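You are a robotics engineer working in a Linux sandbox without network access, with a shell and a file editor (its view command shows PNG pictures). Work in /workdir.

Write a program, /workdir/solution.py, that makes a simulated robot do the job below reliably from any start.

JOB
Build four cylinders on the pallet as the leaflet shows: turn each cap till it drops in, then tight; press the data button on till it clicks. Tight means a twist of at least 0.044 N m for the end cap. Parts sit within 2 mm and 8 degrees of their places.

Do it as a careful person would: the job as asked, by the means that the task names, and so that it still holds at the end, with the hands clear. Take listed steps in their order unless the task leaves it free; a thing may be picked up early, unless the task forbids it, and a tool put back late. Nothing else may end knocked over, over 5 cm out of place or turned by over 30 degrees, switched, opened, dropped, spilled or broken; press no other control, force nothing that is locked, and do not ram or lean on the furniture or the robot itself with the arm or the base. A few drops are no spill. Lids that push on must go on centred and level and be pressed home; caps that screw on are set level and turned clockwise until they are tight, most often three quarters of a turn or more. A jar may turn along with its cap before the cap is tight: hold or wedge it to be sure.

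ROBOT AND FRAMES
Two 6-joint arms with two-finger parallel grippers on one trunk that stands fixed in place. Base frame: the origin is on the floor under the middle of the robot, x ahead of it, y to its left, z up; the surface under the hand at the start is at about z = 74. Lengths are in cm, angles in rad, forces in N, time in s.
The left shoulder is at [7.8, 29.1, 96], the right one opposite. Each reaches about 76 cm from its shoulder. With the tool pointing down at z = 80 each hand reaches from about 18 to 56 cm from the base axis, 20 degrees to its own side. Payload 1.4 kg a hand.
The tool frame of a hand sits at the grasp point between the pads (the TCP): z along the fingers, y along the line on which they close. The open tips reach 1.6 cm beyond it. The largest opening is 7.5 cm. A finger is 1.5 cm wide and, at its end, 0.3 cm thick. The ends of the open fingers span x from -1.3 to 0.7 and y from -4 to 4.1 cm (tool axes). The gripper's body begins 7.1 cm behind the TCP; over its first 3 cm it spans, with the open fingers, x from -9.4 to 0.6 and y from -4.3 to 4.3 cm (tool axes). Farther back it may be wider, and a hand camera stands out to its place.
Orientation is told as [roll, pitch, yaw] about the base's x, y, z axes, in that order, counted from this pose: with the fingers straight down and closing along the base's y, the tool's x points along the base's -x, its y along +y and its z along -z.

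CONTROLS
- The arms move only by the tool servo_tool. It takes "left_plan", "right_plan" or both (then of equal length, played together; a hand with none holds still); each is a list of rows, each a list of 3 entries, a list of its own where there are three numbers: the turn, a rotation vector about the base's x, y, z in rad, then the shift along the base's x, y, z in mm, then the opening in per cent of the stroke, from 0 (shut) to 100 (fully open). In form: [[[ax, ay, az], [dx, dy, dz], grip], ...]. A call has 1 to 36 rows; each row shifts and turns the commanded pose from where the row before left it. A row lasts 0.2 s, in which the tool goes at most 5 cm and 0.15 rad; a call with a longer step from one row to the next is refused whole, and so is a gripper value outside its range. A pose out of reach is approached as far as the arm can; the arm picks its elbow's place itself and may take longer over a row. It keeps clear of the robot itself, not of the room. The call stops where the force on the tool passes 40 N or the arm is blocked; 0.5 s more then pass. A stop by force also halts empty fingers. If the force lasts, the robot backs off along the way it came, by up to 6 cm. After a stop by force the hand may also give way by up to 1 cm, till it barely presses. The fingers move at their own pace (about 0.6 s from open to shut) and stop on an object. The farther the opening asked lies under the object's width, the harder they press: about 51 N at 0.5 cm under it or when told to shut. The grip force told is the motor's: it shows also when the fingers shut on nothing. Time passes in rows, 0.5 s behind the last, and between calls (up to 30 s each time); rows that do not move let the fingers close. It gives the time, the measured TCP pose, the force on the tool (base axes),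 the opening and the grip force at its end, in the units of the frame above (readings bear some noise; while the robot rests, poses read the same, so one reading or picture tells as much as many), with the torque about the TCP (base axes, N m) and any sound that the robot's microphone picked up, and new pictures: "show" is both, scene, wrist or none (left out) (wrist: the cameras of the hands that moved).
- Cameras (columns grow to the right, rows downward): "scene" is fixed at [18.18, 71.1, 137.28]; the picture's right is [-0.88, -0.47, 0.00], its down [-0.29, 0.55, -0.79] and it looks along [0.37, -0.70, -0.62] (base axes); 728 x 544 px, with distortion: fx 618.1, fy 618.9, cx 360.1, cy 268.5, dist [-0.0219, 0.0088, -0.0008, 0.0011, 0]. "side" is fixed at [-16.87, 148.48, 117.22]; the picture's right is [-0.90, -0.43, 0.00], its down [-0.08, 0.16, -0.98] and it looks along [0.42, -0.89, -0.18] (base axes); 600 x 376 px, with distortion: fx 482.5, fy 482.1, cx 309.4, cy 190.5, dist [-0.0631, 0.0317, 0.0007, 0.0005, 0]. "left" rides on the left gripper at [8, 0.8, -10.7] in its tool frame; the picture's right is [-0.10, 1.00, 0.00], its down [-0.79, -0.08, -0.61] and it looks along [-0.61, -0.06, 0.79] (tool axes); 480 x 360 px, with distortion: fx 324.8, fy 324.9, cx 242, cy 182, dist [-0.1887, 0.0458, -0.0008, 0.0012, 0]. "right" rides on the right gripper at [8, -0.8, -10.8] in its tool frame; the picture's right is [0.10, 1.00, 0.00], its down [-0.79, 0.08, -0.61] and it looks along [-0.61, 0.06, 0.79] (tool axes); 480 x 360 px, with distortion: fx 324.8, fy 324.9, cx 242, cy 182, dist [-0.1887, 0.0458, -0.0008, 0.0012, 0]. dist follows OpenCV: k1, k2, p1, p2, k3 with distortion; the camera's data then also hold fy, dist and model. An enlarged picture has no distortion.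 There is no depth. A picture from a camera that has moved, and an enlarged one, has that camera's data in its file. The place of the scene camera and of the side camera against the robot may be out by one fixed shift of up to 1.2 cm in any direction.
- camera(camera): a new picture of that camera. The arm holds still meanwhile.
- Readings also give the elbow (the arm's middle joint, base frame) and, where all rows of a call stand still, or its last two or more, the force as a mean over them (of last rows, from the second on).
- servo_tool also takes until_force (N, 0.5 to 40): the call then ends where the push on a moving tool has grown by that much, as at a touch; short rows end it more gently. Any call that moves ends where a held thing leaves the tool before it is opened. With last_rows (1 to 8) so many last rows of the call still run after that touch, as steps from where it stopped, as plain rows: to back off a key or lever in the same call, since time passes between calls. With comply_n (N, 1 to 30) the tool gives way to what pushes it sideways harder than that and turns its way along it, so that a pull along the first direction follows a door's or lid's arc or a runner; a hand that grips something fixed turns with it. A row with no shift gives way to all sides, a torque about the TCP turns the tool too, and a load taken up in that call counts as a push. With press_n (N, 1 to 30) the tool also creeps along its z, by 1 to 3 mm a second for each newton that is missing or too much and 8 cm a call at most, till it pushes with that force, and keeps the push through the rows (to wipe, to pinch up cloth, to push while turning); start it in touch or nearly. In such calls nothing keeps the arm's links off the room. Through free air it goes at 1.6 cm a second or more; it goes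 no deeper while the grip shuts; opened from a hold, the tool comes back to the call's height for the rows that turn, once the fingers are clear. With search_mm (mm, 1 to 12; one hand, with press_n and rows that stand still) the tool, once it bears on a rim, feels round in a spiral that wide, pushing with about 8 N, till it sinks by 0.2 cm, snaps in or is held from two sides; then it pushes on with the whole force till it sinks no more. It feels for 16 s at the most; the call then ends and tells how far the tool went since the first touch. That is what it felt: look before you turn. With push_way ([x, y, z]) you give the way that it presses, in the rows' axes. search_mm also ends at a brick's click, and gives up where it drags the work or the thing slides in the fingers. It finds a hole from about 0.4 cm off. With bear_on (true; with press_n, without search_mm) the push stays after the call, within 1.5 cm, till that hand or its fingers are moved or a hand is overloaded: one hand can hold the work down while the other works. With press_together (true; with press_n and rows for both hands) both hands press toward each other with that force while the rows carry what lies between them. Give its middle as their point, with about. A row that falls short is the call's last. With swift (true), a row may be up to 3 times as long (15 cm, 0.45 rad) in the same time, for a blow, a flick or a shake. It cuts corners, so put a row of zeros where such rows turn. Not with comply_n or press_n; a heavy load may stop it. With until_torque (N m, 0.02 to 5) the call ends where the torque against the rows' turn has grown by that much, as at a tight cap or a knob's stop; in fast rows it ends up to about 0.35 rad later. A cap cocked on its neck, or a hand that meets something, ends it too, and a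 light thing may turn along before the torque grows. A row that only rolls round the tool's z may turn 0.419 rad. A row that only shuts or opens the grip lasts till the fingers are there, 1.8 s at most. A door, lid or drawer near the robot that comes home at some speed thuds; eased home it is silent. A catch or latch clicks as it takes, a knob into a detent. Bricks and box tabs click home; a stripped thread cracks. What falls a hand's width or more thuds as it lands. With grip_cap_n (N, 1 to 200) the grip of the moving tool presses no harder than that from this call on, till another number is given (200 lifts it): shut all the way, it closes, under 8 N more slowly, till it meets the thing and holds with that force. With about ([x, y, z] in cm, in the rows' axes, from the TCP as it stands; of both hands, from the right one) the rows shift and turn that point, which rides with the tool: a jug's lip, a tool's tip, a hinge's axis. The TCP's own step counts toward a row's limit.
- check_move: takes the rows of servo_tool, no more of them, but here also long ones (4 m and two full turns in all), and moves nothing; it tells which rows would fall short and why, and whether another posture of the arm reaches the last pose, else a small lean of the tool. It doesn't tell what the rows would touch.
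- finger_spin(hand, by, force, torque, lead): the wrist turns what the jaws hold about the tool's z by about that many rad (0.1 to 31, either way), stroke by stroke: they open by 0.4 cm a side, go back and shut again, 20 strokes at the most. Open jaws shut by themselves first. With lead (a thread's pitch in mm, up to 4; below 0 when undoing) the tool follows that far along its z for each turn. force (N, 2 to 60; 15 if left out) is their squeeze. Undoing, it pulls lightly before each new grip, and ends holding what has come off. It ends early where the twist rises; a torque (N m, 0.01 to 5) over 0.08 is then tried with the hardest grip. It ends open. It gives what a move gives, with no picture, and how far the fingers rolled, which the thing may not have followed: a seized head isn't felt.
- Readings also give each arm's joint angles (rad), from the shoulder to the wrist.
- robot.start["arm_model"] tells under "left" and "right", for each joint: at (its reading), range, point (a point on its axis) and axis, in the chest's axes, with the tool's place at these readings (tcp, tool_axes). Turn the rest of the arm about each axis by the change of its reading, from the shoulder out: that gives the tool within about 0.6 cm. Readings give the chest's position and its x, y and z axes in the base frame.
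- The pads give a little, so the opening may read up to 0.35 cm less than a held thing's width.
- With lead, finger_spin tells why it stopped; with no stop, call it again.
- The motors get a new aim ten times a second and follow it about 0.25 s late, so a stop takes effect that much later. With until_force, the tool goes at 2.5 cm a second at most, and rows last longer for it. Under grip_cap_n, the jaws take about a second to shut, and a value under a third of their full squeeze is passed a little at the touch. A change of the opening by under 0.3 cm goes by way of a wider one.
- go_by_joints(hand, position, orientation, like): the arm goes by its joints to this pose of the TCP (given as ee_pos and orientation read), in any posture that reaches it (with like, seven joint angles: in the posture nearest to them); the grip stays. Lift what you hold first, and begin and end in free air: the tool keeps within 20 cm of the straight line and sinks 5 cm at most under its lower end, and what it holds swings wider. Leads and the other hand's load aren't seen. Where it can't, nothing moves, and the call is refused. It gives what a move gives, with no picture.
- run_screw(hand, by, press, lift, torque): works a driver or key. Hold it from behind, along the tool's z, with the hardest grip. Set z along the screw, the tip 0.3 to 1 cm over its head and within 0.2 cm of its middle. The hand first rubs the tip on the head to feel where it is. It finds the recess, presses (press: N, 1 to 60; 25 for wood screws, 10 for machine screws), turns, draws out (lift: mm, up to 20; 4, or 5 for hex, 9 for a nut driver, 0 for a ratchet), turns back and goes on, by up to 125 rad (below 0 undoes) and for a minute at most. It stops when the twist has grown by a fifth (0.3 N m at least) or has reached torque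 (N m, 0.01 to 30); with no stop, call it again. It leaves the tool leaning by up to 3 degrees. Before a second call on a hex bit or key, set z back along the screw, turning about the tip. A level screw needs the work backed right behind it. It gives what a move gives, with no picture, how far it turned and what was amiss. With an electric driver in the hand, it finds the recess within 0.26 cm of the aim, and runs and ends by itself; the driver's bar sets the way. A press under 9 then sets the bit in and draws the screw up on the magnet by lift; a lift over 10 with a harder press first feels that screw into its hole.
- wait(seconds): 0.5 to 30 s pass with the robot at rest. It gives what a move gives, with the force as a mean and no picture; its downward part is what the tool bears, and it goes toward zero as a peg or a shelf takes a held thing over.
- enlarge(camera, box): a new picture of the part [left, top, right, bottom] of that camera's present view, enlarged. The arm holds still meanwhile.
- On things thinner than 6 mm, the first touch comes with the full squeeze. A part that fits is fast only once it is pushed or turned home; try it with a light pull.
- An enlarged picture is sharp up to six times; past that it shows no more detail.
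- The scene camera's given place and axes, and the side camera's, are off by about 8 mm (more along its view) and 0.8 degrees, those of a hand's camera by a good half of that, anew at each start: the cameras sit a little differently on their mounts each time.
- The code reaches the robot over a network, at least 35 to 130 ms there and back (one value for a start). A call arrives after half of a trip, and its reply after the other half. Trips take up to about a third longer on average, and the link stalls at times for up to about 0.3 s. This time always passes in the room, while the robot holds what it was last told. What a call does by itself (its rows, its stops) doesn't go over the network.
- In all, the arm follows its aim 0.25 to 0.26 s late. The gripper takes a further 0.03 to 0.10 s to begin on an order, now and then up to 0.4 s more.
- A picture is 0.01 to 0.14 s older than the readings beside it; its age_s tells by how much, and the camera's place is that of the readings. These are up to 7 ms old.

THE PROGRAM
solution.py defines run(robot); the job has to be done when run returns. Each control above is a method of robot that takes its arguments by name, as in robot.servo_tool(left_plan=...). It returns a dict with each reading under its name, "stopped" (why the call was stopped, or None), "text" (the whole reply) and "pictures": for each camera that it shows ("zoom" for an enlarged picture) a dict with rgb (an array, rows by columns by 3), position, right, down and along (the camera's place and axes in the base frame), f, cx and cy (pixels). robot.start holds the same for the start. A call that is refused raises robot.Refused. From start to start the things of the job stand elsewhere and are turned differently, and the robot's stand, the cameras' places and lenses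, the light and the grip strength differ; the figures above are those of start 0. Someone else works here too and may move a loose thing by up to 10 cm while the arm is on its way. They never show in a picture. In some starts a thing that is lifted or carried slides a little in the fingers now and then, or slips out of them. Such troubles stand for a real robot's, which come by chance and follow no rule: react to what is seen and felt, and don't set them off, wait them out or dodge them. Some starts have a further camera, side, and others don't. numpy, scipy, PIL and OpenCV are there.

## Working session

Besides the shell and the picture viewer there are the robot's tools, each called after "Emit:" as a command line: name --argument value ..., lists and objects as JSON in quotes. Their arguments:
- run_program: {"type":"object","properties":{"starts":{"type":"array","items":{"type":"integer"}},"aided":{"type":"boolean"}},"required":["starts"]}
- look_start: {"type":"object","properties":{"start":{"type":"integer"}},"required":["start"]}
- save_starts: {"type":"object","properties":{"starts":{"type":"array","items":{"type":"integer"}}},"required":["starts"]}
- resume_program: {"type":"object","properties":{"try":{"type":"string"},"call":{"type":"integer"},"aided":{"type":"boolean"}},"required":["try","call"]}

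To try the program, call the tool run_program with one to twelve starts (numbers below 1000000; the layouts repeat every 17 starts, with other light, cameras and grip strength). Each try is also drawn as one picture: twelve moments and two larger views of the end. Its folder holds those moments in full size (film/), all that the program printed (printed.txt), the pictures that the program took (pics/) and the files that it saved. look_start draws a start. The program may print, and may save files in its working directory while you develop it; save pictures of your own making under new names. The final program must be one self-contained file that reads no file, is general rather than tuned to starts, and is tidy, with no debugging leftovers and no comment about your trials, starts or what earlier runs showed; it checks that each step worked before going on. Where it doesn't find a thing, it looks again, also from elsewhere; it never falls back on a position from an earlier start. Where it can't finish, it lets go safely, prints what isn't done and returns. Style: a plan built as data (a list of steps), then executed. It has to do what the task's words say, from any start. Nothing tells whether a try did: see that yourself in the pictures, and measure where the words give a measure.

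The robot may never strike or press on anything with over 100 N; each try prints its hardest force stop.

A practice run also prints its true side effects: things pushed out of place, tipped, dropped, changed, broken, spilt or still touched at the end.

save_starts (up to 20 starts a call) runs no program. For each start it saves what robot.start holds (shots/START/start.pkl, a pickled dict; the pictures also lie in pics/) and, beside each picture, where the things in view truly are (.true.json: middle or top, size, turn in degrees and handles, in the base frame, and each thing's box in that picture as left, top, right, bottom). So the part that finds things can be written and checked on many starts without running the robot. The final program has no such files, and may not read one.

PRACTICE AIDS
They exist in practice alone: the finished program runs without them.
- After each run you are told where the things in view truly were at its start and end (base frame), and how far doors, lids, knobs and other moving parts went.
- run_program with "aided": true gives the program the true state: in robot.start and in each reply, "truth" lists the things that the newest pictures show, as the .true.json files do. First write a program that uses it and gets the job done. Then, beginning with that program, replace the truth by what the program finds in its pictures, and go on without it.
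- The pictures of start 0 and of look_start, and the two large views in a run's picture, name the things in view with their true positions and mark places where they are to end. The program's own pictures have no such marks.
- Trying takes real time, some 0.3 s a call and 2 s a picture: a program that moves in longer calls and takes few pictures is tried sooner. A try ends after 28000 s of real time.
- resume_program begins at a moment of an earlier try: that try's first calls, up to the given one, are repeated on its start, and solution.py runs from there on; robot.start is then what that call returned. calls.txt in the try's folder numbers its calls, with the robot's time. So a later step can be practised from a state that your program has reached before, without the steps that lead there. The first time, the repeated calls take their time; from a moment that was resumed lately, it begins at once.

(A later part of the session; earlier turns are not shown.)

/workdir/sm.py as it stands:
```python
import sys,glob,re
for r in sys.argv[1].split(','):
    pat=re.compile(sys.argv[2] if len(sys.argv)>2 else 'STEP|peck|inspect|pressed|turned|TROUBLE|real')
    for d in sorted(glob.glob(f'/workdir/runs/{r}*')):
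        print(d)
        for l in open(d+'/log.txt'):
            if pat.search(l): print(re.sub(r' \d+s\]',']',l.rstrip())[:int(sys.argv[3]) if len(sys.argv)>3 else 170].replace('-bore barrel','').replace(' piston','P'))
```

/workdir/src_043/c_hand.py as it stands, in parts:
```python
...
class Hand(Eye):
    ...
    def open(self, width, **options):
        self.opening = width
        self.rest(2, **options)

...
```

View /workdir/m.png

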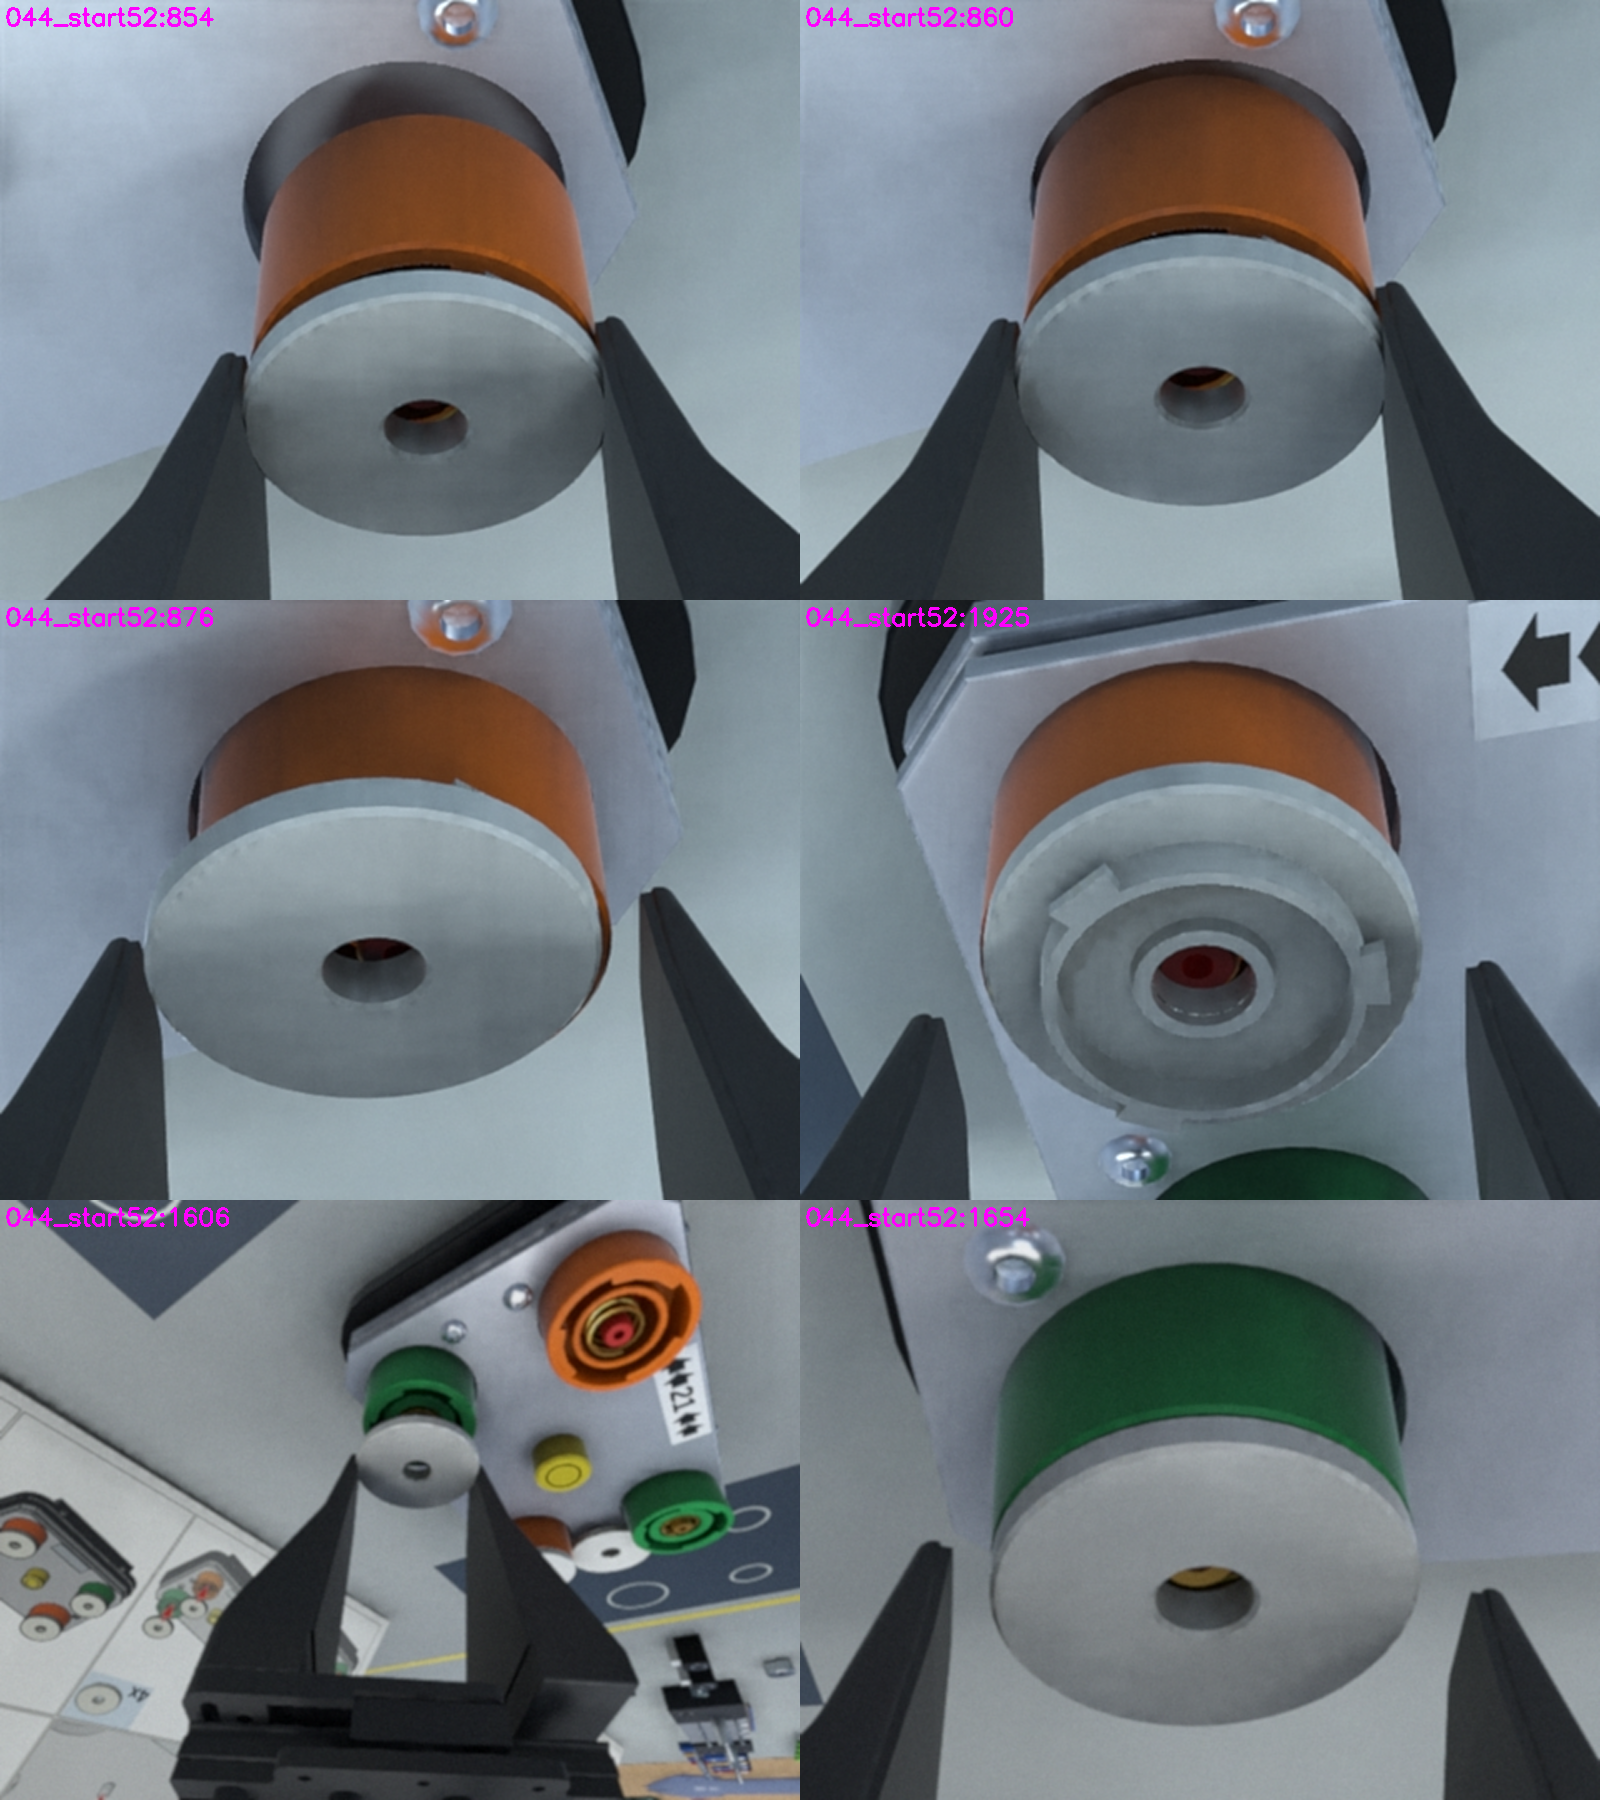

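```bash
cd /workdir && cat > an19.py <<'E'
import sys,re,glob,numpy as np
qs=[];first=[];insp=[]
for r in sorted(glob.glob('runs/04[34]_*')):
    L=open(r+'/log.txt').read().split('\n')
    capstage=False;after=False
    for i,l in enumerate(L):
        if 'STEP' in l and 'end cap' in l: capstage=True
        if not capstage: continue
        if ' lifted ' in l: after=True
        m=re.search(r'fit \d+ (wide|narrow).* q ([\d.]+) (\d+)',l)
        if m:
            qs.append((float(m[2]),int(m[3]),r,l[:8]))
            if after: first.append(qs[-1]); after=False
        m=re.search(r'inspect end cap (\[.*?\]) (\[.*?\]) ([\d.]+) (\d+)',l)
        if m: insp.append((float(m[3]),r,l[:110]))
q=np.array([a[0] for a in qs]);print(len(q),np.percentile(q,[1,2,5,10,25,50]))
print([ (a[0],a[1],a[2][5:],a[3]) for a in sorted(qs) if 'start52' not in a[2]][:25])
print('first',[ (a[0],a[1],a[2][5:],a[3]) for a in sorted(first)][:14],len(first))
for a in sorted(insp)[:25]: print(a)
print(len(insp))
E
python3 an19.py; python3 sm.py 044_start59 'STEP|TROUBLE|PLACE|peck|hover' 200 | awk '/STEP 3 /{f=1} /STEP 4 /{f=0} f' | head -70
```

```text
878 [0.3654 0.43   0.52   0.59   0.69   0.8   ]
[(0.18, 83, '043_start43', '[1089 12'), (0.19, 81, '043_start43', '[1086 12'), (0.2, 80, '043_start43', '[1092 12'), (0.23, 73, '044_start62', '[930 949'), (0.37, 46, '044_start62', '[927 947'), (0.43, 88, '043_start47', '[1214 13'), (0.47, 81, '043_start34', '[834 970'), (0.48, 58, '043_start43', '[1095 12'), (0.5, 76, '044_start72', '[877 107'), (0.5, 78, '044_start70', '[1018 12'), (0.5, 92, '043_start53', '[870 111'), (0.5, 125, '043_start53', '[887 112'), (0.51, 70, '044_start72', '[871 107'), (0.51, 79, '043_start47', '[900 950'), (0.51, 98, '043_start53', '[893 113'), (0.51, 110, '043_start53', '[896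 113'), (0.52, 81, '044_start72', '[955 120'), (0.52, 83, '043_start34', '[876 100'), (0.52, 84, '043_start47', '[1098 12'), (0.52, 88, '043_start47', '[1009 11'), (0.52, 103, '043_start34', '[648 708'), (0.52, 121, '043_start34', '[660 718'), (0.53, 72, '043_start47', '[1006 11'), (0.53, 81, '043_start34', '[852 988'), (0.54, 48, '044_start62', '[933 951')]
first [(0.19, 81, '043_start43', '[1086 12'), (0.2, 82, '044_start52', '[854 814'), (0.35, 137, '044_start52', '[1207 10'), (0.37, 46, '044_start62', '[927 947'), (0.5, 125, '043_start53', '[887 112'), (0.56, 126, '043_start47', '[1067 11'), (0.57, 96, '043_start53', '[1066 13'), (0.59, 80, '043_start46', '[1183 12'), (0.6, 116, '043_start34', '[825 963'), (0.62, 107, '043_start46', '[1211 12'), (0.63, 92, '043_start46', '[1260 13'), (0.63, 131, '043_start47', '[1208 13'), (0.65, 139, '043_start34', '[870 100'), (0.66, 83, '043_start34', '[973 114')] 120
(0.46, 'runs/044_start52', '[876 832s] inspect end cap [-0.34,-0.12,0.02] [4.91,-0.73] 0.46 82 True barrel 42.1,8.1 z78.7 y-52 t0 cap 41.3')
(0.53, 'runs/044_start52', '[1199 1075s] inspect end cap [-0.05,0.08,1.18] [1.71,0.72] 0.53 70 True barrel 42.2,8.0 z78.7 y-52 t0 cap 41.7')
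(0.7, 'runs/043_start47', '[1199 1357s] inspect end cap [0.07,-0.09,0.4] [-0.03,0.26] 0.7 81 True barrel 57.8,2.6 z78.7 y0 t0 cap 57.9,2.')
(0.72, 'runs/043_start53', '[877 1116s] inspect end cap [-0.0,0.08,0.4] [0.49,-0.86] 0.72 82 True barrel 61.9,-14.5 z78.7 y56 t0 cap 61.9,')
(0.73, 'runs/043_start34', '[664 721s] inspect end cap [0.02,-0.01,0.03] [-0.82,-0.28] 0.73 81 True barrel 60.8,3.4 z78.7 y171 t0 cap 60.8')
(0.75, 'runs/043_start34', '[880 1011s] inspect end cap [0.01,0.11,0.32] [-0.95,-4.05] 0.75 81 True barrel 60.6,10.1 z78.7 y-116 t0')
(0.75, 'runs/044_start52', '[1933 1859s] inspect end cap [-0.23,0.09,0.05] [0.02,0.17] 0.75 77 True barrel 35.5,-3.1 z78.7 y64 t0 cap 35.3')
(0.75, 'runs/044_start72', '[711 787s] inspect end cap [-0.01,0.09,0.34] [1.36,-4.82] 0.75 81 True barrel 59.7,4.5 z78.7 y-111 t0 cap 59.6')
(0.76, 'runs/044_start52', '[1938 1865s] inspect end cap [-0.19,-0.01,0.07] [0.22,0.32] 0.76 79 True barrel 35.5,-3.2 z78.7 y63 t0 cap 35.')
(0.77, 'runs/044_start72', '[733 807s] inspect end cap [-0.1,-0.04,0.29] [3.61,-1.62] 0.77 81 True barrel 59.6,4.4 z78.7 y-110 t0 cap 59.5')
(0.78, 'runs/043_start47', '[1086 1199s] inspect end cap [0.1,-0.02,0.43] [-0.35,-0.08] 0.78 81 True barrel 46.7,3.8 z78.7 y-24 t0 cap 46.')
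(0.78, 'runs/043_start53', '[947 1183s] inspect end cap [0.04,-0.01,0.04] [-0.41,0.28] 0.78 82 True barrel 61.9,-14.5 z78.7 y55 t0 cap 61.')
(0.78, 'runs/044_start52', '[1925 1853s] inspect end cap [-0.2,0.07,-0.01] [0.65,0.35] 0.78 80 True barrel 35.5,-3.1 z78.7 y64 t0 cap 35.3')
(0.79, 'runs/043_start34', '[838 973s] inspect end cap [0.07,0.07,0.4] [-0.42,-0.32] 0.79 81 True barrel 60.6,10.1 z78.7 y-116 t0')
(0.79, 'runs/043_start34', '[913 1067s] inspect end cap [-0.06,0.09,0.03] [-0.18,0.32] 0.79 80 True barrel 60.5,10.1 z78.7 y-127 t0')
(0.79, 'runs/043_start47', '[1058 1173s] inspect end cap [-0.09,0.0,0.38] [0.36,-0.59] 0.79 81 True barrel 46.7,3.7 z78.7 y-32 t0 cap 46.6')
(0.79, 'runs/044_start64', '[1137 1236s] inspect end cap [-0.05,0.11,0.35] [-0.69,-5.33] 0.79 81 True barrel 57.8,2.5 z78.7 y1 t0 cap 57.8')
(0.79, 'runs/044_start64', '[839 840s] inspect end cap [0.05,-0.05,0.3] [2.41,2.94] 0.79 81 True barrel 58.5,9.2 z78.7 y93 t0')
(0.79, 'runs/044_start70', '[744 865s] inspect end cap [-0.11,-0.02,0.33] [3.26,1.02] 0.79 81 True barrel 60.8,-3.4 z78.7 y116 t0 cap 60.7')
(0.8, 'runs/043_start46', '[976 952s] inspect end cap [-0.08,0.01,0.28] [3.75,-0.46] 0.8 81 True barrel 53.4,2.2 z78.7 y-166 t0')
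(0.8, 'runs/043_start47', '[913 960s] inspect end cap [-0.09,-0.08,0.31] [3.38,2.92] 0.8 81 True barrel 58.5,9.3 z78.7 y93 t0')
(0.8, 'runs/043_start47', '[964 1048s] inspect end cap [-0.1,0.09,0.07] [-0.36,-0.07] 0.8 81 True barrel 58.4,9.2 z78.7 y65 t0')
(0.8, 'runs/043_start53', '[900 1139s] inspect end cap [0.03,-0.07,0.43] [-0.61,-0.56] 0.8 82 True barrel 61.9,-14.5 z78.7 y56 t0 cap 62.')
(0.8, 'runs/043_start53', '[922 1160s] inspect end cap [0.12,0.06,0.39] [-0.66,0.17] 0.8 81 True barrel 62.0,-14.4 z78.7 y55 t0 cap 62.0,')
(0.8, 'runs/044_start52', '[1946 1875s] inspect end cap [-0.08,-0.12,0.04] [0.08,0.21] 0.8 79 True barrel 35.5,-3.1 z78.7 y62 t0 cap 35.4')
985
[141] STEP 3 wide at pocket 1
[143] PLACE wide [49.0,0.1,75.2] 0
[144] PLACE wide [47.8,-0.8,75.2] 0
[150] TROUBLE the wide is not where it was seen
[172] PLACE workpiece pallet [37.8,-2.8,76.4] 0
[182] hover wide [0.09,0.05,0.48] [-0.22,-0.41] [0.0,0.0,0.0]
[185] hover wide [0.04,-0.1,0.34] [-0.13,-0.0] [0.0,0.0,0.0]
[188] hover wide [0.17,-0.04,0.44] [-0.02,0.17] [0.0,0.0,0.0]
[191] hover wide [-0.14,-0.09,0.29] [0.2,0.25] [0.0,0.0,0.0]
[194] hover wide [0.22,0.08,0.66] [-0.53,-0.21] [0.0,0.0,0.0]
[197] hover wide [-0.11,-0.0,0.4] [0.08,0.22] [0.0,0.0,0.0]
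[200] peck wide [-0.06,-0.02,-0.08] [0.06,0.14] barrel 41.1,2.8 z79.3 y132 t0
[203] hover wide [0.06,0.08,0.37] [0.08,0.22] [0.02,0.06,0.0]
[206] peck wide [0.17,0.16,0.05] [-0.15,-0.04] barrel 41.3,2.9 z79.4 y132 t0
[209] hover wide [0.06,0.07,0.33] [0.06,0.3] [-0.03,-0.01,0.0]
[212] hover wide [-0.02,0.05,0.4] [-0.14,-0.11] [-0.03,-0.01,0.0]
[215] peck wide [-0.03,0.04,-0.12] [-0.15,0.0] barrel 41.1,2.8 z79.3 y132 t0
[218] hover wide [0.02,0.07,0.41] [0.16,-0.04] [0.01,0.03,0.0]
[221] peck wide [0.04,0.08,0.04] [0.14,-0.16] barrel 41.2,2.9 z79.4 y132 t0
[224] hover wide [0.06,0.1,0.57] [0.14,-0.13] [-0.06,-0.0,0.0]
[227] hover wide [-0.07,-0.05,0.29] [0.03,0.03] [-0.06,-0.0,0.0]
[230] peck wide [-0.02,-0.0,-0.11] [-0.2,-0.23] barrel 41.1,2.8 z79.3 y132 t0
[233] hover wide [-0.08,-0.06,0.32] [0.48,0.3] [0.06,-0.02,0.0]
[236] hover wide [0.13,0.07,0.44] [-0.37,-0.15] [0.06,-0.02,0.0]
[239] hover wide [0.02,0.01,0.35] [0.08,0.18] [0.06,-0.02,0.0]
[242] peck wide [0.17,0.15,0.04] [-0.36,-0.12] barrel 41.3,2.9 z79.4 y132 t0
[245] hover wide [0.04,0.04,0.37] [0.35,0.43] [-0.03,0.05,0.0]
[248] hover wide [0.08,0.12,0.51] [0.11,0.03] [-0.03,0.05,0.0]
[251] hover wide [-0.0,0.04,0.54] [-0.16,-0.18] [-0.03,0.05,0.0]
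[254] peck wide [-0.02,0.02,-0.11] [-0.16,-0.15] barrel 41.1,2.8 z79.3 y132 t0
[257] hover wide [-0.01,0.02,0.48] [0.02,-0.07] [-0.02,-0.04,0.0]
[260] peck wide [0.04,-0.07,-0.11] [-0.09,-0.19] barrel 41.1,2.8 z79.3 y132 t0
[263] hover wide [0.11,-0.01,0.26] [0.22,0.16] [0.06,0.04,0.0]
[266] peck wide [0.01,-0.0,0.06] [0.27,0.11] barrel 41.2,2.8 z79.5 y132 t0
[269] hover wide [-0.03,0.05,0.35] [0.01,-0.21] [-0.04,0.04,0.0]
[272] peck wide [-0.08,0.15,0.05] [0.02,0.02] barrel 41.1,2.9 z79.4 y132 t0
[275] hover wide [-0.03,0.16,0.49] [0.18,-0.03] [0.04,-0.05,0.0]
[278] hover wide [-0.09,0.04,0.43] [0.17,0.08] [0.04,-0.05,0.0]
[281] hover wide [0.06,0.02,0.49] [-0.47,-0.11] [0.04,-0.05,0.0]
[284] peck wide [-0.0,-0.04,-0.1] [-0.14,0.09] barrel 41.2,2.8 z79.3 y132 t0
[287] hover wide [0.16,-0.05,0.43] [-0.37,-0.1] [0.04,0.07,0.0]
[290] hover wide [0.16,0.04,0.43] [-0.27,-0.1] [0.04,0.07,0.0]
[293] hover wide [0.06,-0.0,0.48] [0.12,0.3] [0.04,0.07,0.0]
[296] peck wide [0.05,-0.02,0.05] [0.14,0.32] barrel 41.2,2.8 z79.5 y132 t0
[297] TROUBLE the wide would not go in
[306] PLACE wide [26.7,-7.1,75.3] 1
[334] hover wide [0.15,-0.21,0.96] [-0.44,0.34] [0.0,0.0,0.0]
[337] hover wide [-0.09,-0.04,0.37] [-0.26,0.34] [0.0,0.0,0.0]
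[340] hover wide [0.05,-0.03,0.45] [0.09,-0.17] [0.0,0.0,0.0]
[343] peck wide [-0.02,0.02,-0.6] [0.37,-0.45] barrel 41.2,2.7 z78.8 y159 t1
```

```bash
cd /workdir && python3 sm.py 043_start43 'inspect|laid|regrip|lifted|pinched|hover|STEP|turned' 200 | awk '/^\[10[6-9][0-9]\]/{f=1} /^\[11[2-9][0-9]\]/{f=0} f' | head -30; echo; python3 sm.py 044_start62 'inspect|laid|regrip|lifted|pinched|hover|STEP|turned' 200 | awk '/^\[9[0-9][0-9]\]/{f=1} /^\[95[0-9]\]/{f=0} f' | head -30
```

```text
[1061] inspect end cap [-0.07,-0.05,0.23] [2.31,3.65] 0.93 81 True barrel 31.5,-4.2 z78.7 y96 t0 cap 31.5,-4.3 z80.3 y13 t5
[1067] pinched 3.92 barrel 31.6,-4.2 z78.8 y96 t0 cap 31.6,-4.3 z80.3 y13 t4
[1069] unpinched barrel 31.6,-4.2 z78.7 y96 t0 cap 31.6,-4.3 z80.3 y13 t4
[1073] pinched 3.92 barrel 31.6,-4.3 z78.8 y97 t1 cap 31.6,-4.3 z80.3 y14 t3
[1075] unpinched barrel 31.6,-4.3 z78.7 y97 t0 cap 31.6,-4.3 z80.3 y14 t4
[1077] inspect end cap [0.01,-0.11,0.33] [-0.91,3.62] 0.95 82 True barrel 31.6,-4.3 z78.7 y97 t0 cap 31.6,-4.3 z80.3 y14 t4
[1082] regrip 3.81 [-0.12,0.23,-0.01] 2.32 barrel 31.7,-4.2 z78.8 y95 t3 cap 31.8,-4.2 z80.1 y12 t3
[1083] lifted 3.81 barrel 31.6,-4.3 z79.2 y95 t3 cap 31.7,-4.3 z80.5 y12 t3
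[1089] hover end cap [-0.07,0.2,0.69] [-0.41,-0.69] [0.0,0.0,0.0]
[1092] hover end cap [0.02,0.17,0.61] [0.03,-0.05] [0.0,0.0,0.0]
[1095] hover end cap [-0.06,-0.06,0.44] [0.07,0.04] [0.0,0.0,0.0]
[1097] laid barrel 31.6,-4.3 z78.7 y65 t0 cap 31.6,-4.3 z80.0 y-18 t0
[1099] inspect end cap [0.0,-0.03,0.03] [0.01,-0.19] 0.95 81 True barrel 31.6,-4.3 z78.7 y65 t0 cap 31.6,-4.3 z80.0 y-18 t0
[1100] STEP 22 end cap at pocket 2
[1104] inspect end cap [0.01,-0.02,0.01] [0.32,-0.07] 0.99 82 True barrel 31.6,-4.3 z78.7 y65 t0 cap 31.6,-4.3 z80.0 y-18 t0
[1107] inspect end cap [0.01,-0.02,-0.0] [0.18,0.16] 0.99 78 True barrel 31.6,-4.3 z78.7 y65 t0 cap 31.6,-4.3 z80.0 y-18 t0
[1109] turned 16.56 [-0.02,0.04,0.05] [-0.2, 0.5, 15.6] [0.03, 0.09, 0.07] barrel 31.6,-4.3 z78.7 y65 t0 cap 31.6,-4.3 z80.0 y-35 t0 None
[1110] turned 33.87 [0.04,0.02,0.02] [0.4, 0.2, 16.7] [0.05, -0.03, 0.07] barrel 31.6,-4.3 z78.7 y64 t0 cap 31.6,-4.3 z80.0 y-52 t0 None
[1111] turned 50.75 [0.19,0.02,0.03] [0.6, 0.6, 15.6] [0.1, -0.04, 0.09] barrel 31.6,-4.3 z78.7 y62 t0 cap 31.6,-4.3 z80.0 y-66 t0 None
[1112] turned 52.52 [0.4,0.29,0.26] [-0.3, -0.1, 0.6] [0.03, -0.04, 0.0] barrel 31.7,-4.2 z78.7 y62 t0 cap 31.7,-4.2 z80.0 y-66 t0 stopped in row 2 (right hand): the torque grew by the amount asked; t
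[1115] inspect end cap [0.04,0.02,-0.05] [-0.27,-0.03] 0.99 82 True barrel 31.7,-4.2 z78.7 y62 t0 cap 31.7,-4.2 z80.0 y-66 t0
[1118] inspect end cap [0.02,-0.01,0.02] [0.02,0.41] 0.96 79 True barrel 31.7,-4.2 z78.7 y62 t0 cap 31.7,-4.2 z80.0 y-66 t0

[911] hover end cap [0.02,0.31,0.62] [0.33,0.32] [0.0,0.0,0.0]
[914] hover end cap [0.01,0.1,0.38] [0.07,0.19] [0.0,0.0,0.0]
[916] laid barrel 44.3,18.4 z78.7 y-32 t0 cap 44.2,18.5 z80.4 y-126 t0
[918] inspect end cap [-0.08,0.03,0.45] [0.62,-0.39] 0.99 82 True barrel 44.3,18.4 z78.7 y-32 t0 cap 44.2,18.5 z80.4 y-126 t0
[923] regrip 3.86 [0.2,0.01,-0.03] 2.46 barrel 44.3,18.4 z78.8 y-32 t1 cap 44.3,18.4 z80.1 y-122 t1
[924] lifted 3.86 barrel 44.2,18.4 z79.1 y-32 t1 cap 44.2,18.4 z80.4 y-122 t1
[930] hover end cap [0.14,-0.36,0.91] [-0.7,0.8] [0.0,0.0,0.0]
[933] hover end cap [-0.08,0.04,0.45] [-0.09,0.57] [0.0,0.0,0.0]
[935] laid barrel 44.2,18.5 z78.7 y-62 t0 cap 44.2,18.5 z80.0 y-153 t0
[937] inspect end cap [-0.0,0.02,0.01] [0.32,-0.09] 0.95 82 True barrel 44.2,18.5 z78.7 y-62 t0 cap 44.2,18.5 z80.0 y-153 t0
[938] STEP 20 end cap at pocket 4
[942] inspect end cap [-0.01,0.02,0.0] [0.37,-0.17] 0.98 80 True barrel 44.2,18.5 z78.7 y-62 t0 cap 44.2,18.5 z80.0 y-153 t0
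[945] inspect end cap [-0.01,0.02,0.02] [0.51,-0.08] 0.99 75 True barrel 44.2,18.5 z78.7 y-62 t0 cap 44.2,18.5 z80.0 y-153 t0
[947] turned 17.01 [-0.19,-0.06,0.05] [3.7, -0.8, 17.0] [-0.02, 0.11, 0.07] barrel 44.2,18.5 z78.7 y-62 t0 cap 44.2,18.5 z80.0 y-169 t0 None
[948] turned 33.89 [-0.17,-0.01,0.02] [1.1, 0.3, 17.9] [0.07, 0.0, 0.04] barrel 44.3,18.5 z78.7 y-63 t0 cap 44.3,18.5 z80.0 y174 t0 None
[949] turned 51.02 [-0.09,-0.05,-0.02] [0.8, -0.3, 16.6] [0.04, -0.04, 0.08] barrel 44.3,18.5 z78.7 y-65 t0 cap 44.3,18.5 z80.0 y159 t0 None
[961] inspect end cap [0.07,0.02,-0.09] [-0.55,-0.27] 1.0 80 True barrel 44.3,18.5 z78.7 y-69 t0 cap 44.3,18.5 z80.0 y155 t0
[964] inspect end cap [0.08,0.02,-0.09] [-0.44,-0.15] 0.99 78 True barrel 44.3,18.5 z78.7 y-69 t0 cap 44.3,18.5 z80.0 y155 t0
[966] turned 6.9 [-0.0,-0.19,0.37] [1.4, -0.5, -0.3] [-0.02, 0.02, 0.01] barrel 44.3,18.5 z78.7 y-72 t0 cap 44.3,18.5 z80.0 y152 t0 stopped in row 3 (left hand): the torque grew by the amount asked; t
[969] inspect end cap [0.07,0.01,-0.08] [-0.28,-0.17] 0.99 79 True barrel 44.3,18.5 z78.7 y-72 t0 cap 44.3,18.5 z80.0 y152 t0
[969] STEP 21 end cap at pocket 2
[987] hover end cap [-0.17,0.08,0.65] [-0.26,0.08] [0.0,0.0,0.0]
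[990] hover end cap [0.06,0.08,0.43] [-0.01,-0.32] [0.0,0.0,0.0]
[992] laid
[994] inspect end cap [0.0,0.03,0.34] [-0.12,-0.17] 0.88 81 True
[998] regrip 3.83 [0.08,-0.27,-0.28] 2.37
[999] lifted 3.83
[1005] hover end cap [-0.0,0.29,1.22] [-0.88,-0.21] [0.0,0.0,0.0]
[1008] hover end cap [-0.09,-0.01,0.39] [0.03,0.2] [0.0,0.0,0.0]
[1010] laid
```

```bash
cd /workdir && python3 sm.py 044_start59 '.' 200 | awk '/^\[16[3-9]\]/{f=1} /^\[17[6-9]\]/{f=0} f' | grep -v '   fit .* pallet' | head -50; echo ....; python3 sm.py 044_start59 '.' 200 | awk '/^\[124[5-9]\]/{f=1} /^\[129[0-9]\]/{f=0} f' | grep -v '   fit ' | head -50; grep -n "PLACE" runs/044_start59/log.txt | head -40 | cut -c1-150
```

```text
[163]     r 3 d [-0.29,0.62,-2.93] w [0.01,-0.02,-0.0] -> [48.01,-2.34,78.59] F [1.3,0.8,0.5] T [-0.05,0.02,0.01] g 5.59 0.1
[164]   fit 164 wide [49.91,-1.54,74.02] moved [-0.15,0.27,0.02] tilt [0.0,0.0] q 0.88 169
[164]   level r q [0.517,0.956,0.0,1.203,0.735,1.185,-0.799] offs [0.0,0.7,-2.2,-1.4,5.1,2.3] skew [0.3,0.92,-0.13] sag -0.03 T
[165]     r 3 d [-0.29,0.88,-1.94] w [-0.0,0.0,-0.0] -> [48.25,-1.19,77.19] F [-0.4,-1.3,3.0] T [0.01,0.09,0.08] g 5.59 0.0
[165] grasp err [0.45,0.31,0.6]
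[166]     r 8 d [-0.44,-0.31,-0.36] w [-0.01,0.03,-0.0] -> [48.23,-1.23,77.18] F [3.0,1.0,2.8] T [-0.03,0.11,0.03] g 5.59 0.1
[166] grasp err [0.42,0.27,0.59]
[167]     r 8 d [-0.42,-0.27,-0.35] w [-0.01,0.02,0.0] -> [48.15,-1.3,77.15] F [2.3,-0.1,3.5] T [-0.01,0.15,0.01] g 5.59 0.0
[167] grasp err [0.34,0.2,0.55]
[168]     r 8 d [-0.34,-0.2,-0.32] w [-0.0,0.01,0.0] -> [48.07,-1.4,77.03] F [-0.7,-1.7,4.6] T [-0.04,0.09,-0.01] g 5.59 0.1
[168] grasp err [0.26,0.1,0.43]
[169]     r 1 d [-0.0,-0.0,-0.28] w [-0.0,0.0,0.0] -> [48.21,-1.38,76.77] F [1.9,0.3,4.1] T [-0.05,0.14,-0.04] g 5.59 0.1
[169] grasp err [0.4,0.11,0.16]
[170]     r 8 d [-0.4,-0.12,0.06] w [-0.01,0.02,0.0] -> [47.63,-1.64,76.74] F [-0.4,-1.1,4.0] T [-0.05,0.15,0.01] g 5.59 0.1
[170] grasp err [-0.18,-0.14,0.1]
[171]     r 6 d [0.0,0.0,0.0] w [0.0,0.0,0.0] -> [47.09,-1.81,76.02] F [-1.6,-1.6,2.5] T [0.07,-0.08,0.03] g 3.95 30.0 {'grip_cap_n': 30.0}
[172]     r 3 d [-0.07,-0.44,2.43] w [0.0,-0.0,-0.0] -> [46.44,-2.53,77.23] F [8.9,4.4,-2.4] T [0.09,-0.05,-0.05] g 3.95 29.2
[172] PLACE workpiece pallet [37.8,-2.8,76.4] 0
[173]   fit 173 wide [49.21,-2.21,75.24] moved [0.04,0.09,0.12] tilt [0.3,0.8] q 0.2 148
[173]   fit 173 wide [48.48,-2.17,75.24] moved [-0.69,0.13,0.12] tilt [4.4,0.7] q 0.86 140
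[173] grip [-0.41,0.0,1.06] [-0.38,-0.02,-0.92] 3.95
[174]     r 18 d [-7.11,5.34,6.84] w [-0.06,-0.05,-0.55] -> [38.66,2.58,84.54] F [0.2,0.8,0.6] T [-0.05,0.06,0.08] g 3.95 29.4
[175]   level r q [0.745,0.656,0.0,1.494,0.637,1.454,-0.037] offs [0.0,0.9,-2.4,-1.1,5.0,1.5] skew [0.29,0.54,-0.11] sag -0.15 P
....
[1245]   level l q [0.766,0.527,0.0,1.705,0.686,1.644,0.515] offs [0.0,0.8,-1.3,4.3,1.8,1.4] skew [0.58,-0.06,-0.11] sag -0.16 P
[1245] inspect end cap [0.09,-0.04,-0.09] [0.12,0.27] 0.99 78 True barrel 34.4,2.7 z78.7 y159 t0 cap 34.4,2.7 z80.0 y39 t0
[1245] SNAP 21
[1245] STEP 21 end cap at pocket 2
[1246]     l 21 d [-10.63,38.6,15.78] w [0.05,-0.03,0.52] -> [23.73,40.2,100.3] F [0.0,-0.6,-0.2] T [0.0,0.0,-0.01] g 2.24 0.0
[1247]     r 31 d [3.76,36.42,-18.9] w [0.04,-0.07,2.97] -> [25.26,-1.1,80.88] F [0.4,-0.3,2.1] T [-0.06,0.02,-0.02] g 5.56 0.0
[1249]   level r q [1.011,0.496,0.0,1.894,0.817,1.37,-1.716] offs [0.0,0.8,-2.3,-1.3,5.3,2.0] skew [0.06,0.44,-0.0] sag -0.04 T
[1249] TROUBLE no way was found to carry the end cap
[1250]     r 3 d [0.0,0.0,0.0] w [0.0,0.0,0.0] -> [25.32,-1.17,80.77] F [0.2,0.7,0.6] T [-0.02,0.02,0.0] g 6.58 0.0
[1251]     r 8 d [0.05,0.08,4.92] w [0.0,-0.0,-0.0] -> [25.26,-1.2,85.18] F [-1.9,-1.9,-0.6] T [0.1,-0.02,0.01] g 6.58 0.0
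[1252]     r 28 d [0.39,-17.77,14.04] w [0.01,0.05,-2.22] -> [26.05,-18.99,99.51] F [2.8,1.5,1.8] T [0.08,0.0,0.07] g 7.46 0.1
[1254]   level r q [0.442,-0.232,0.0,1.958,1.162,1.478,-0.044] offs [0.0,0.9,-2.4,-1.3,5.2,2.1] skew [-0.36,-0.06,0.11] sag -0.02 P
[1265]     r 29 d [2.63,17.39,-19.18] w [-0.18,-0.04,2.16] -> [28.49,-1.48,80.89] F [-0.2,0.7,2.0] T [-0.05,0.04,-0.05] g 5.59 0.0
[1266]   level r q [1.025,0.543,0.0,1.843,0.794,1.573,-1.609] offs [0.0,0.9,-2.4,-1.3,5.2,2.0] skew [-2.42,0.64,-0.23] sag 0.03 T
[1267]     r 4 d [-0.36,-0.16,-4.43] w [0.03,-0.02,0.0] -> [28.33,-1.73,76.31] F [0.9,2.8,0.4] T [-0.09,0.0,-0.06] g 5.59 0.1
[1268]   level r q [1.025,0.614,0.0,1.948,0.583,1.573,-1.616] offs [0.0,0.9,-2.4,-1.3,5.2,2.0] skew [-0.15,0.76,-0.05] sag -0.02 T
[1269]     r 2 d [0.01,0.43,-0.85] w [-0.03,0.03,-0.0] -> [28.26,-1.53,75.37] F [-0.9,-1.6,1.2] T [0.01,-0.03,0.03] g 5.59 0.1
[1269] grasp err [-0.17,-0.21,-0.11]
[1270]     r 7 d [0.17,0.22,0.31] w [-0.0,0.0,-0.0] -> [28.47,-1.07,75.75] F [-0.9,-0.1,0.7] T [-0.07,-0.01,-0.02] g 5.59 0.0
[1270] grasp err [0.03,0.25,0.28]
[1271]     r 7 d [-0.04,-0.24,-0.07] w [0.0,0.0,0.0] -> [28.34,-1.33,75.67] F [-0.7,0.0,0.5] T [-0.04,0.03,-0.04] g 5.59 0.0
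[1271] grasp err [-0.09,-0.02,0.19]
[1272]     r 1 d [-0.0,-0.0,-0.12] w [-0.0,0.0,-0.0] -> [28.34,-1.36,75.51] F [-0.8,-0.2,0.5] T [-0.03,-0.03,-0.02] g 5.59 0.0
[1272] grasp err [-0.09,-0.05,0.02]
[1273]     r 6 d [0.0,0.0,0.0] w [0.0,0.0,0.0] -> [28.37,-1.33,75.38] F [-0.5,0.4,0.4] T [-0.02,0.02,-0.08] g 3.87 29.0 {'grip_cap_n': 30.0}
[1274]     r 3 d [-0.09,0.08,2.44] w [-0.0,0.0,-0.0] -> [28.19,-1.44,77.36] F [0.1,1.1,-2.1] T [0.03,-0.01,0.04] g 3.87 28.9
[1275] grip [-0.14,0.0,1.42] [0.09,-0.0,-1.0] 3.87
[1276]     r 30 d [5.38,-18.23,3.83] w [-0.15,0.05,-2.3] -> [33.84,-19.49,81.77] F [-0.6,-0.1,1.1] T [-0.06,0.05,0.02] g 3.87 28.9
[1277] grip [-0.16,-0.0,1.45] [0.08,0.01,-1.0] 3.87
[1278]     r 5 d [-0.49,-0.34,-4.47] w [0.03,-0.01,-0.0] -> [33.23,-19.84,77.33] F [-0.9,0.6,1.0] T [-0.04,0.05,-0.04] g 3.87 29.0
[1279]     r 2 d [0.09,-0.03,-1.44] w [0.0,-0.0,-0.0] -> [33.32,-19.82,75.92] F [0.8,0.3,4.0] T [-0.08,-0.04,-0.05] g 3.87 29.0
[1280]     r 4 d [0.0,0.0,0.0] w [0.0,0.0,0.0] -> [33.35,-19.7,75.96] F [1.3,0.8,0.9] T [-0.1,0.08,-0.02] g 4.86 0.1
[1281]     r 4 d [0.27,0.04,4.89] w [0.0,-0.0,-0.0] -> [33.26,-19.81,80.43] F [2.6,0.5,-1.2] T [0.03,-0.04,0.02] g 4.86 0.1
[1282]   level r q [0.302,0.555,0.0,1.883,0.826,1.463,-0.04] offs [0.0,0.9,-2.4,-1.3,5.2,2.0] skew [-0.3,-0.57,-0.03] sag 0.16 T
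[1283]     r 2 d [-0.65,-0.26,0.23] w [0.06,-0.26,0.0] -> [32.81,-19.94,80.7] F [4.7,1.1,-0.5] T [-0.03,0.11,0.04] g 5.56 0.0
[1284]   level r q [0.311,0.312,0.0,2.189,0.499,1.478,-0.035] offs [0.0,0.9,-2.4,-1.3,5.2,2.0] skew [-0.41,-0.16,0.08] sag 0.13 T
[1285]     r 4 d [0.39,0.18,-3.77] w [-0.01,-0.01,-0.0] -> [33.27,-19.85,77.08] F [3.1,0.4,0.7] T [0.02,0.11,0.03] g 5.56 0.1
[1286]   level r q [0.314,0.417,0.0,2.227,0.34,1.489,-0.031] offs [0.0,0.9,-2.4,-1.3,5.2,2.0] skew [-0.46,-0.23,0.1] sag 0.17 T
[1287]     r 2 d [0.03,0.11,-1.29] w [-0.0,0.01,0.0] -> [33.28,-19.9,75.89] F [-4.6,-3.7,1.1] T [0.1,-0.09,0.07] g 5.56 0.1
[1287] grasp err [-0.02,-0.1,0.11]
[1288]     r 1 d [-0.0,-0.0,-0.07] w [0.0,-0.0,-0.0] -> [33.25,-19.94,75.74] F [-1.1,-0.7,0.7] T [0.03,0.04,-0.03] g 5.56 0.0
[1288] grasp err [-0.05,-0.15,-0.05]
[1289]     r 6 d [0.0,0.0,0.0] w [0.0,0.0,0.0] -> [33.36,-19.94,75.75] F [0.2,-0.2,0.5] T [-0.01,0.0,0.01] g 3.87 28.6 {'grip_cap_n': 30.0}
4:[1 4s] PLACE workpiece pallet [38.8,-2.5,76.4] 0
5:[1 4s] PLACE wide-bore barrel [52.1,2.4,75.2] 0
6:[1 4s] PLACE large piston [22.3,15.6,75.1] 0
7:[1 4s] PLACE coil spring [40.7,-24.0,74.8] 0
8:[1 4s] PLACE narrow-bore barrel [50.2,13.0,75.2] 0
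9:[1 4s] PLACE small piston [32.8,23.5,75.1] 0
10:[1 4s] PLACE coil spring [21.9,-21.1,74.8] 0
11:[1 4s] PLACE wide-bore barrel [36.8,-17.6,75.2] 0
12:[1 4s] PLACE large piston [22.5,2.4,75.1] 0
13:[1 4s] PLACE coil spring [36.7,-22.9,74.8] 0
14:[1 4s] PLACE narrow-bore barrel [51.5,-7.6,75.2] 0
15:[1 4s] PLACE small piston [35.2,16.3,75.1] 0
16:[1 4s] PLACE coil spring [53.3,-13.0,74.8] 0
17:[1 4s] PLACE end cap [24.3,-14.3,74.4] 0
18:[1 4s] PLACE end cap [47.7,-17.9,74.4] 0
19:[1 4s] PLACE end cap [34.4,11.0,74.4] 0
230:[143 119s] PLACE wide-bore barrel [49.0,0.1,75.2] 0
231:[144 119s] PLACE wide-bore barrel [47.8,-0.8,75.2] 0
274:[172 162s] PLACE workpiece pallet [37.8,-2.8,76.4] 0
579:[306 269s] PLACE wide-bore barrel [26.7,-7.1,75.3] 1
1965:[897 928s] PLACE coil spring [29.6,-18.6,74.8] 2
```

```bash
cd /workdir && cat src/d_route.py
```

```text
# -------------------------------------------------------------------------------------- routes

LEANS = np.r_[np.arange(-0.6, 0.85, 0.1), 0.85, 0.9]
STEEPEST = 0.82                            # with more lean the camera is too low to see into the pallet
SWINGS = np.arange(-1.75, 1.76, 0.25)      # the hand's yaw beyond the line from its shoulder
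NOTCH = PI / 6                             # how much farther a cap is turned for each try on its barrel
GAPE = 1.6                                 # how much wider than a part the fingers open for it


@dataclass(eq=False)
class Loose:
    """A part that stands on the table."""
    kind: Kind
    place: np.ndarray


@dataclass
class Carry:
    """One hand takes a part at one yaw and puts it down at another; its lean stays the same."""
    cost: float
    hand: Hand
    lean: float
    take: float
    put: float
    to: np.ndarray


class Room:
    """What a hand has to keep clear of: the robot, the pallet, the parts and the next work places."""

    def __init__(self, middle, pallet, filled, loose, tried):
        self.middle, self.pallet, self.tried, self.known = middle, pallet, tried, {}
        posts = [[*part.place[:2], part.kind.radius, TABLE + part.kind.height] for part in loose]
        posts += [[*(pallet @ np.r_[centre, 0.0])[:2], parts[0].radius, PLATE + parts[-1].seat + parts[-1].height]
                  for centre, parts in zip(POCKETS + ((0.0, 0.0),), filled) if parts]
        self.posts, self.screen = np.reshape(posts, (-1, 4)), pallet_screen(pallet, filled)

    def clearance(self, hand, pose, opening, at):
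        """The least gap about the hand, leaving out what stands at the point that it works on."""
        balls = hand_points(opening, hand.sign)
        points, radii = pose @ balls[:, :3], balls[:, 3]
        posts = self.posts[np.linalg.norm(self.posts[:, :2] - at[:2], axis=1) > 1.5, None]
        aside = np.linalg.norm(points[:, :2] - posts[..., :2], axis=-1) - posts[..., 2]
        gaps = [box_distance(points, *BEAM) - 0.4,
                np.linalg.norm((points - hand.base)[:, :2], axis=1) - 8.0,
                np.where(balls[:, 2] < -5.0, points[:, 2] - TABLE - 0.5, np.inf),
                *box_distance(np.stack([aside, points[:, 2] - posts[..., 3]], -1), -np.inf, 0.0)]
        if at[2] < TABLE + 1.0:
            half = np.r_[np.add(PLATE_HALF, 0.1), 0.0]
            gaps.append(box_distance(self.pallet.inv() @ points, -half - 5.0 * UP, half))
        return float((np.min(gaps, axis=0) - radii).min())

    def trespass(self, hand, pose, kind, place):
        """How much of the hand is low beyond the tapes, where other things may stand close to the part."""
        balls = hand_points(kind.width + GAPE, hand.sign)
        points = pose @ balls[:, :3]
        depths = np.array([np.abs(points[:, 1] - self.middle) - STATION, TABLE + 7.0 - points[:, 2],
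                           np.linalg.norm((points - place)[:, :2], axis=1) - kind.radius - 1.5])
        return float(((depths + balls[:, 3]) / 2.0).clip(0.0, 1.0).prod(0).sum())

    def strain(self, hand, kind, place, swing, lean):
        """How awkward it is to hold the part at the place in this way; infinite where it can't be."""
        yaw = bearing(place - hand.base) + swing
        pose = grasp_pose(kind, place, yaw, lean)
        on_table = place[2] < TABLE + 1.0
        above = backed_off(pose, HOVER) if on_table else pose.shifted(UP * 3.0)
        if not (hand.reaches(pose, 0.8) and hand.reaches(above, 0.3) and (on_table or lean < STEEPEST)):
            return np.inf
        gap = min(self.clearance(hand, pose, kind.width + GAPE, place),
                  self.clearance(hand, above, kind.width + GAPE, place) - 0.7)
        if on_table and place[0] > self.pallet.p[0] + 4.0:     # the leaflet may lean right behind it
            body = pose @ np.array([[-9.4, -4.3, -7.1], [-9.4, 4.3, -7.1]]) - place
            gap = min(gap, max(0.3, (3.5 + 0.3 * body[:, 2] - body[:, 0]).min()))
        sight_line = np.linspace(place, above @ hand.mount.p, 12)
        gap = min(gap, box_distance(sight_line, *BEAM).min() - 0.5 * kind.radius - 0.3)
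        if gap < 0.1:
            return np.inf
        failures = sum(other is hand and norm(at - place) < 3.0 and abs(wrap(turn - yaw)) < 0.3
                       for other, at, turn in self.tried)
        strain = (0.35 * swing ** 2 + 2.0 * max(0.0, 1.4 - gap) ** 2 + 0.3 * failures
                  + max(hand.unease(pose), hand.unease(above))
                  + 0.3 * self.trespass(hand, pose, kind, place))
        if on_table and norm(place - self.pallet.p) < 22.0:
            rim = place + circle(kind.radius, kind.height / 2)
            strain += 6.0 * hidden(rim, backed_off(pose, 2.0) @ hand.mount.p, self.screen).mean() ** 2
        return strain

    def sweep(self, hand, place, lean):
        """The strain of the best range of swings for turning a cap at the place, and these swings."""
        ranges = [NOTCH * (notches / 2 - np.arange(notches + 1)) for notches in (3, 2, 1)]
        return min(((max(self.strain(hand, CAP, place, swing, lean) for swing in swings[[0, -1]])
                     + 0.7 * (4 - len(swings)), swings) for swings in ranges), key=lambda pair: pair[0])

    def stance(self, hand, kind, place, swing, lean):
        """A swing and a lean, as near to these as may be, at which the hand is at ease at the place."""
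        return min(itertools.product(swing * np.array([1.0, 0.85, 0.7, 0.55]), LEANS[LEANS > lean - 0.06]),
                   key=lambda way: self.strain(hand, kind, place, *way) + 4.0 * norm(np.subtract(way, (swing, lean))))

    def best_yaws(self, hand, kind, place):
        """For each lean, the least strain and the yaw that has it."""
        key = hand.name, kind.name, tuple(place)
            if kind is CAP and place[2] > TABLE + 1.0:
                best = [(strain, swings[0]) for strain, swings in (self.sweep(hand, place, lean) for lean in LEANS)]
            else:
                straight = wrap(-bearing(place - hand.base))       # square to the beam
                best = [min((self.strain(hand, kind, place, swing, lean), swing) for swing in [*SWINGS, straight])
                        for lean in LEANS]
            self.known[key] = [(strain, bearing(place - hand.base) + swing) for strain, swing in best]

    def carries(self, hands, kind, start, end):
        """The ways to take a part from one place to another, the best first."""
        ways = []
        for hand in hands:
            takes, puts = self.best_yaws(hand, kind, start), self.best_yaws(hand, kind, end)
            for lean, (first, take), (second, put) in zip(LEANS, takes, puts):
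                cost = first + second + abs(lean - 0.2) + 4.0 * max(0.0, lean - 0.35) ** 2
                if end[2] > TABLE + 1.0:       # a fit is seen best with a little lean
                    cost += 8.0 * max(0.0, lean - 0.35) ** 2 + 6.0 * max(0.0, 0.1 - lean)
                ways.append(Carry(cost + 0.01 * norm(end - hand.base), hand, lean, take, put, end))
        return sorted((way for way in ways if way.cost < np.inf), key=lambda way: way.cost)

    def free_spots(self, places, near, most, least_room):
        """Open spots between the given places on the table, the roomy and the near ones first."""
        spots = []
        for a, b in itertools.combinations_with_replacement(places, 2):
            spot = (a + b) / 2
            room = min([norm(spot[:2] - post[:2]) - post[2] for post in self.posts]
                       + [box_distance((self.pallet.inv() @ spot)[:2], -np.array(PLATE_HALF), PLATE_HALF)])
            if room > least_room and 24.0 < spot[0] < self.pallet.p[0] + 4.0 and abs(spot[1] - self.middle) < 25.0:
                spots.append((norm(spot - near) - 3.0 * min(room, 7.0), len(spots), spot))
        chosen = []
        for *_, spot in sorted(spots):
            if len(chosen) < most and all(norm(spot - other) > 7.0 for other in chosen):
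                chosen.append(spot)
        return chosen
```

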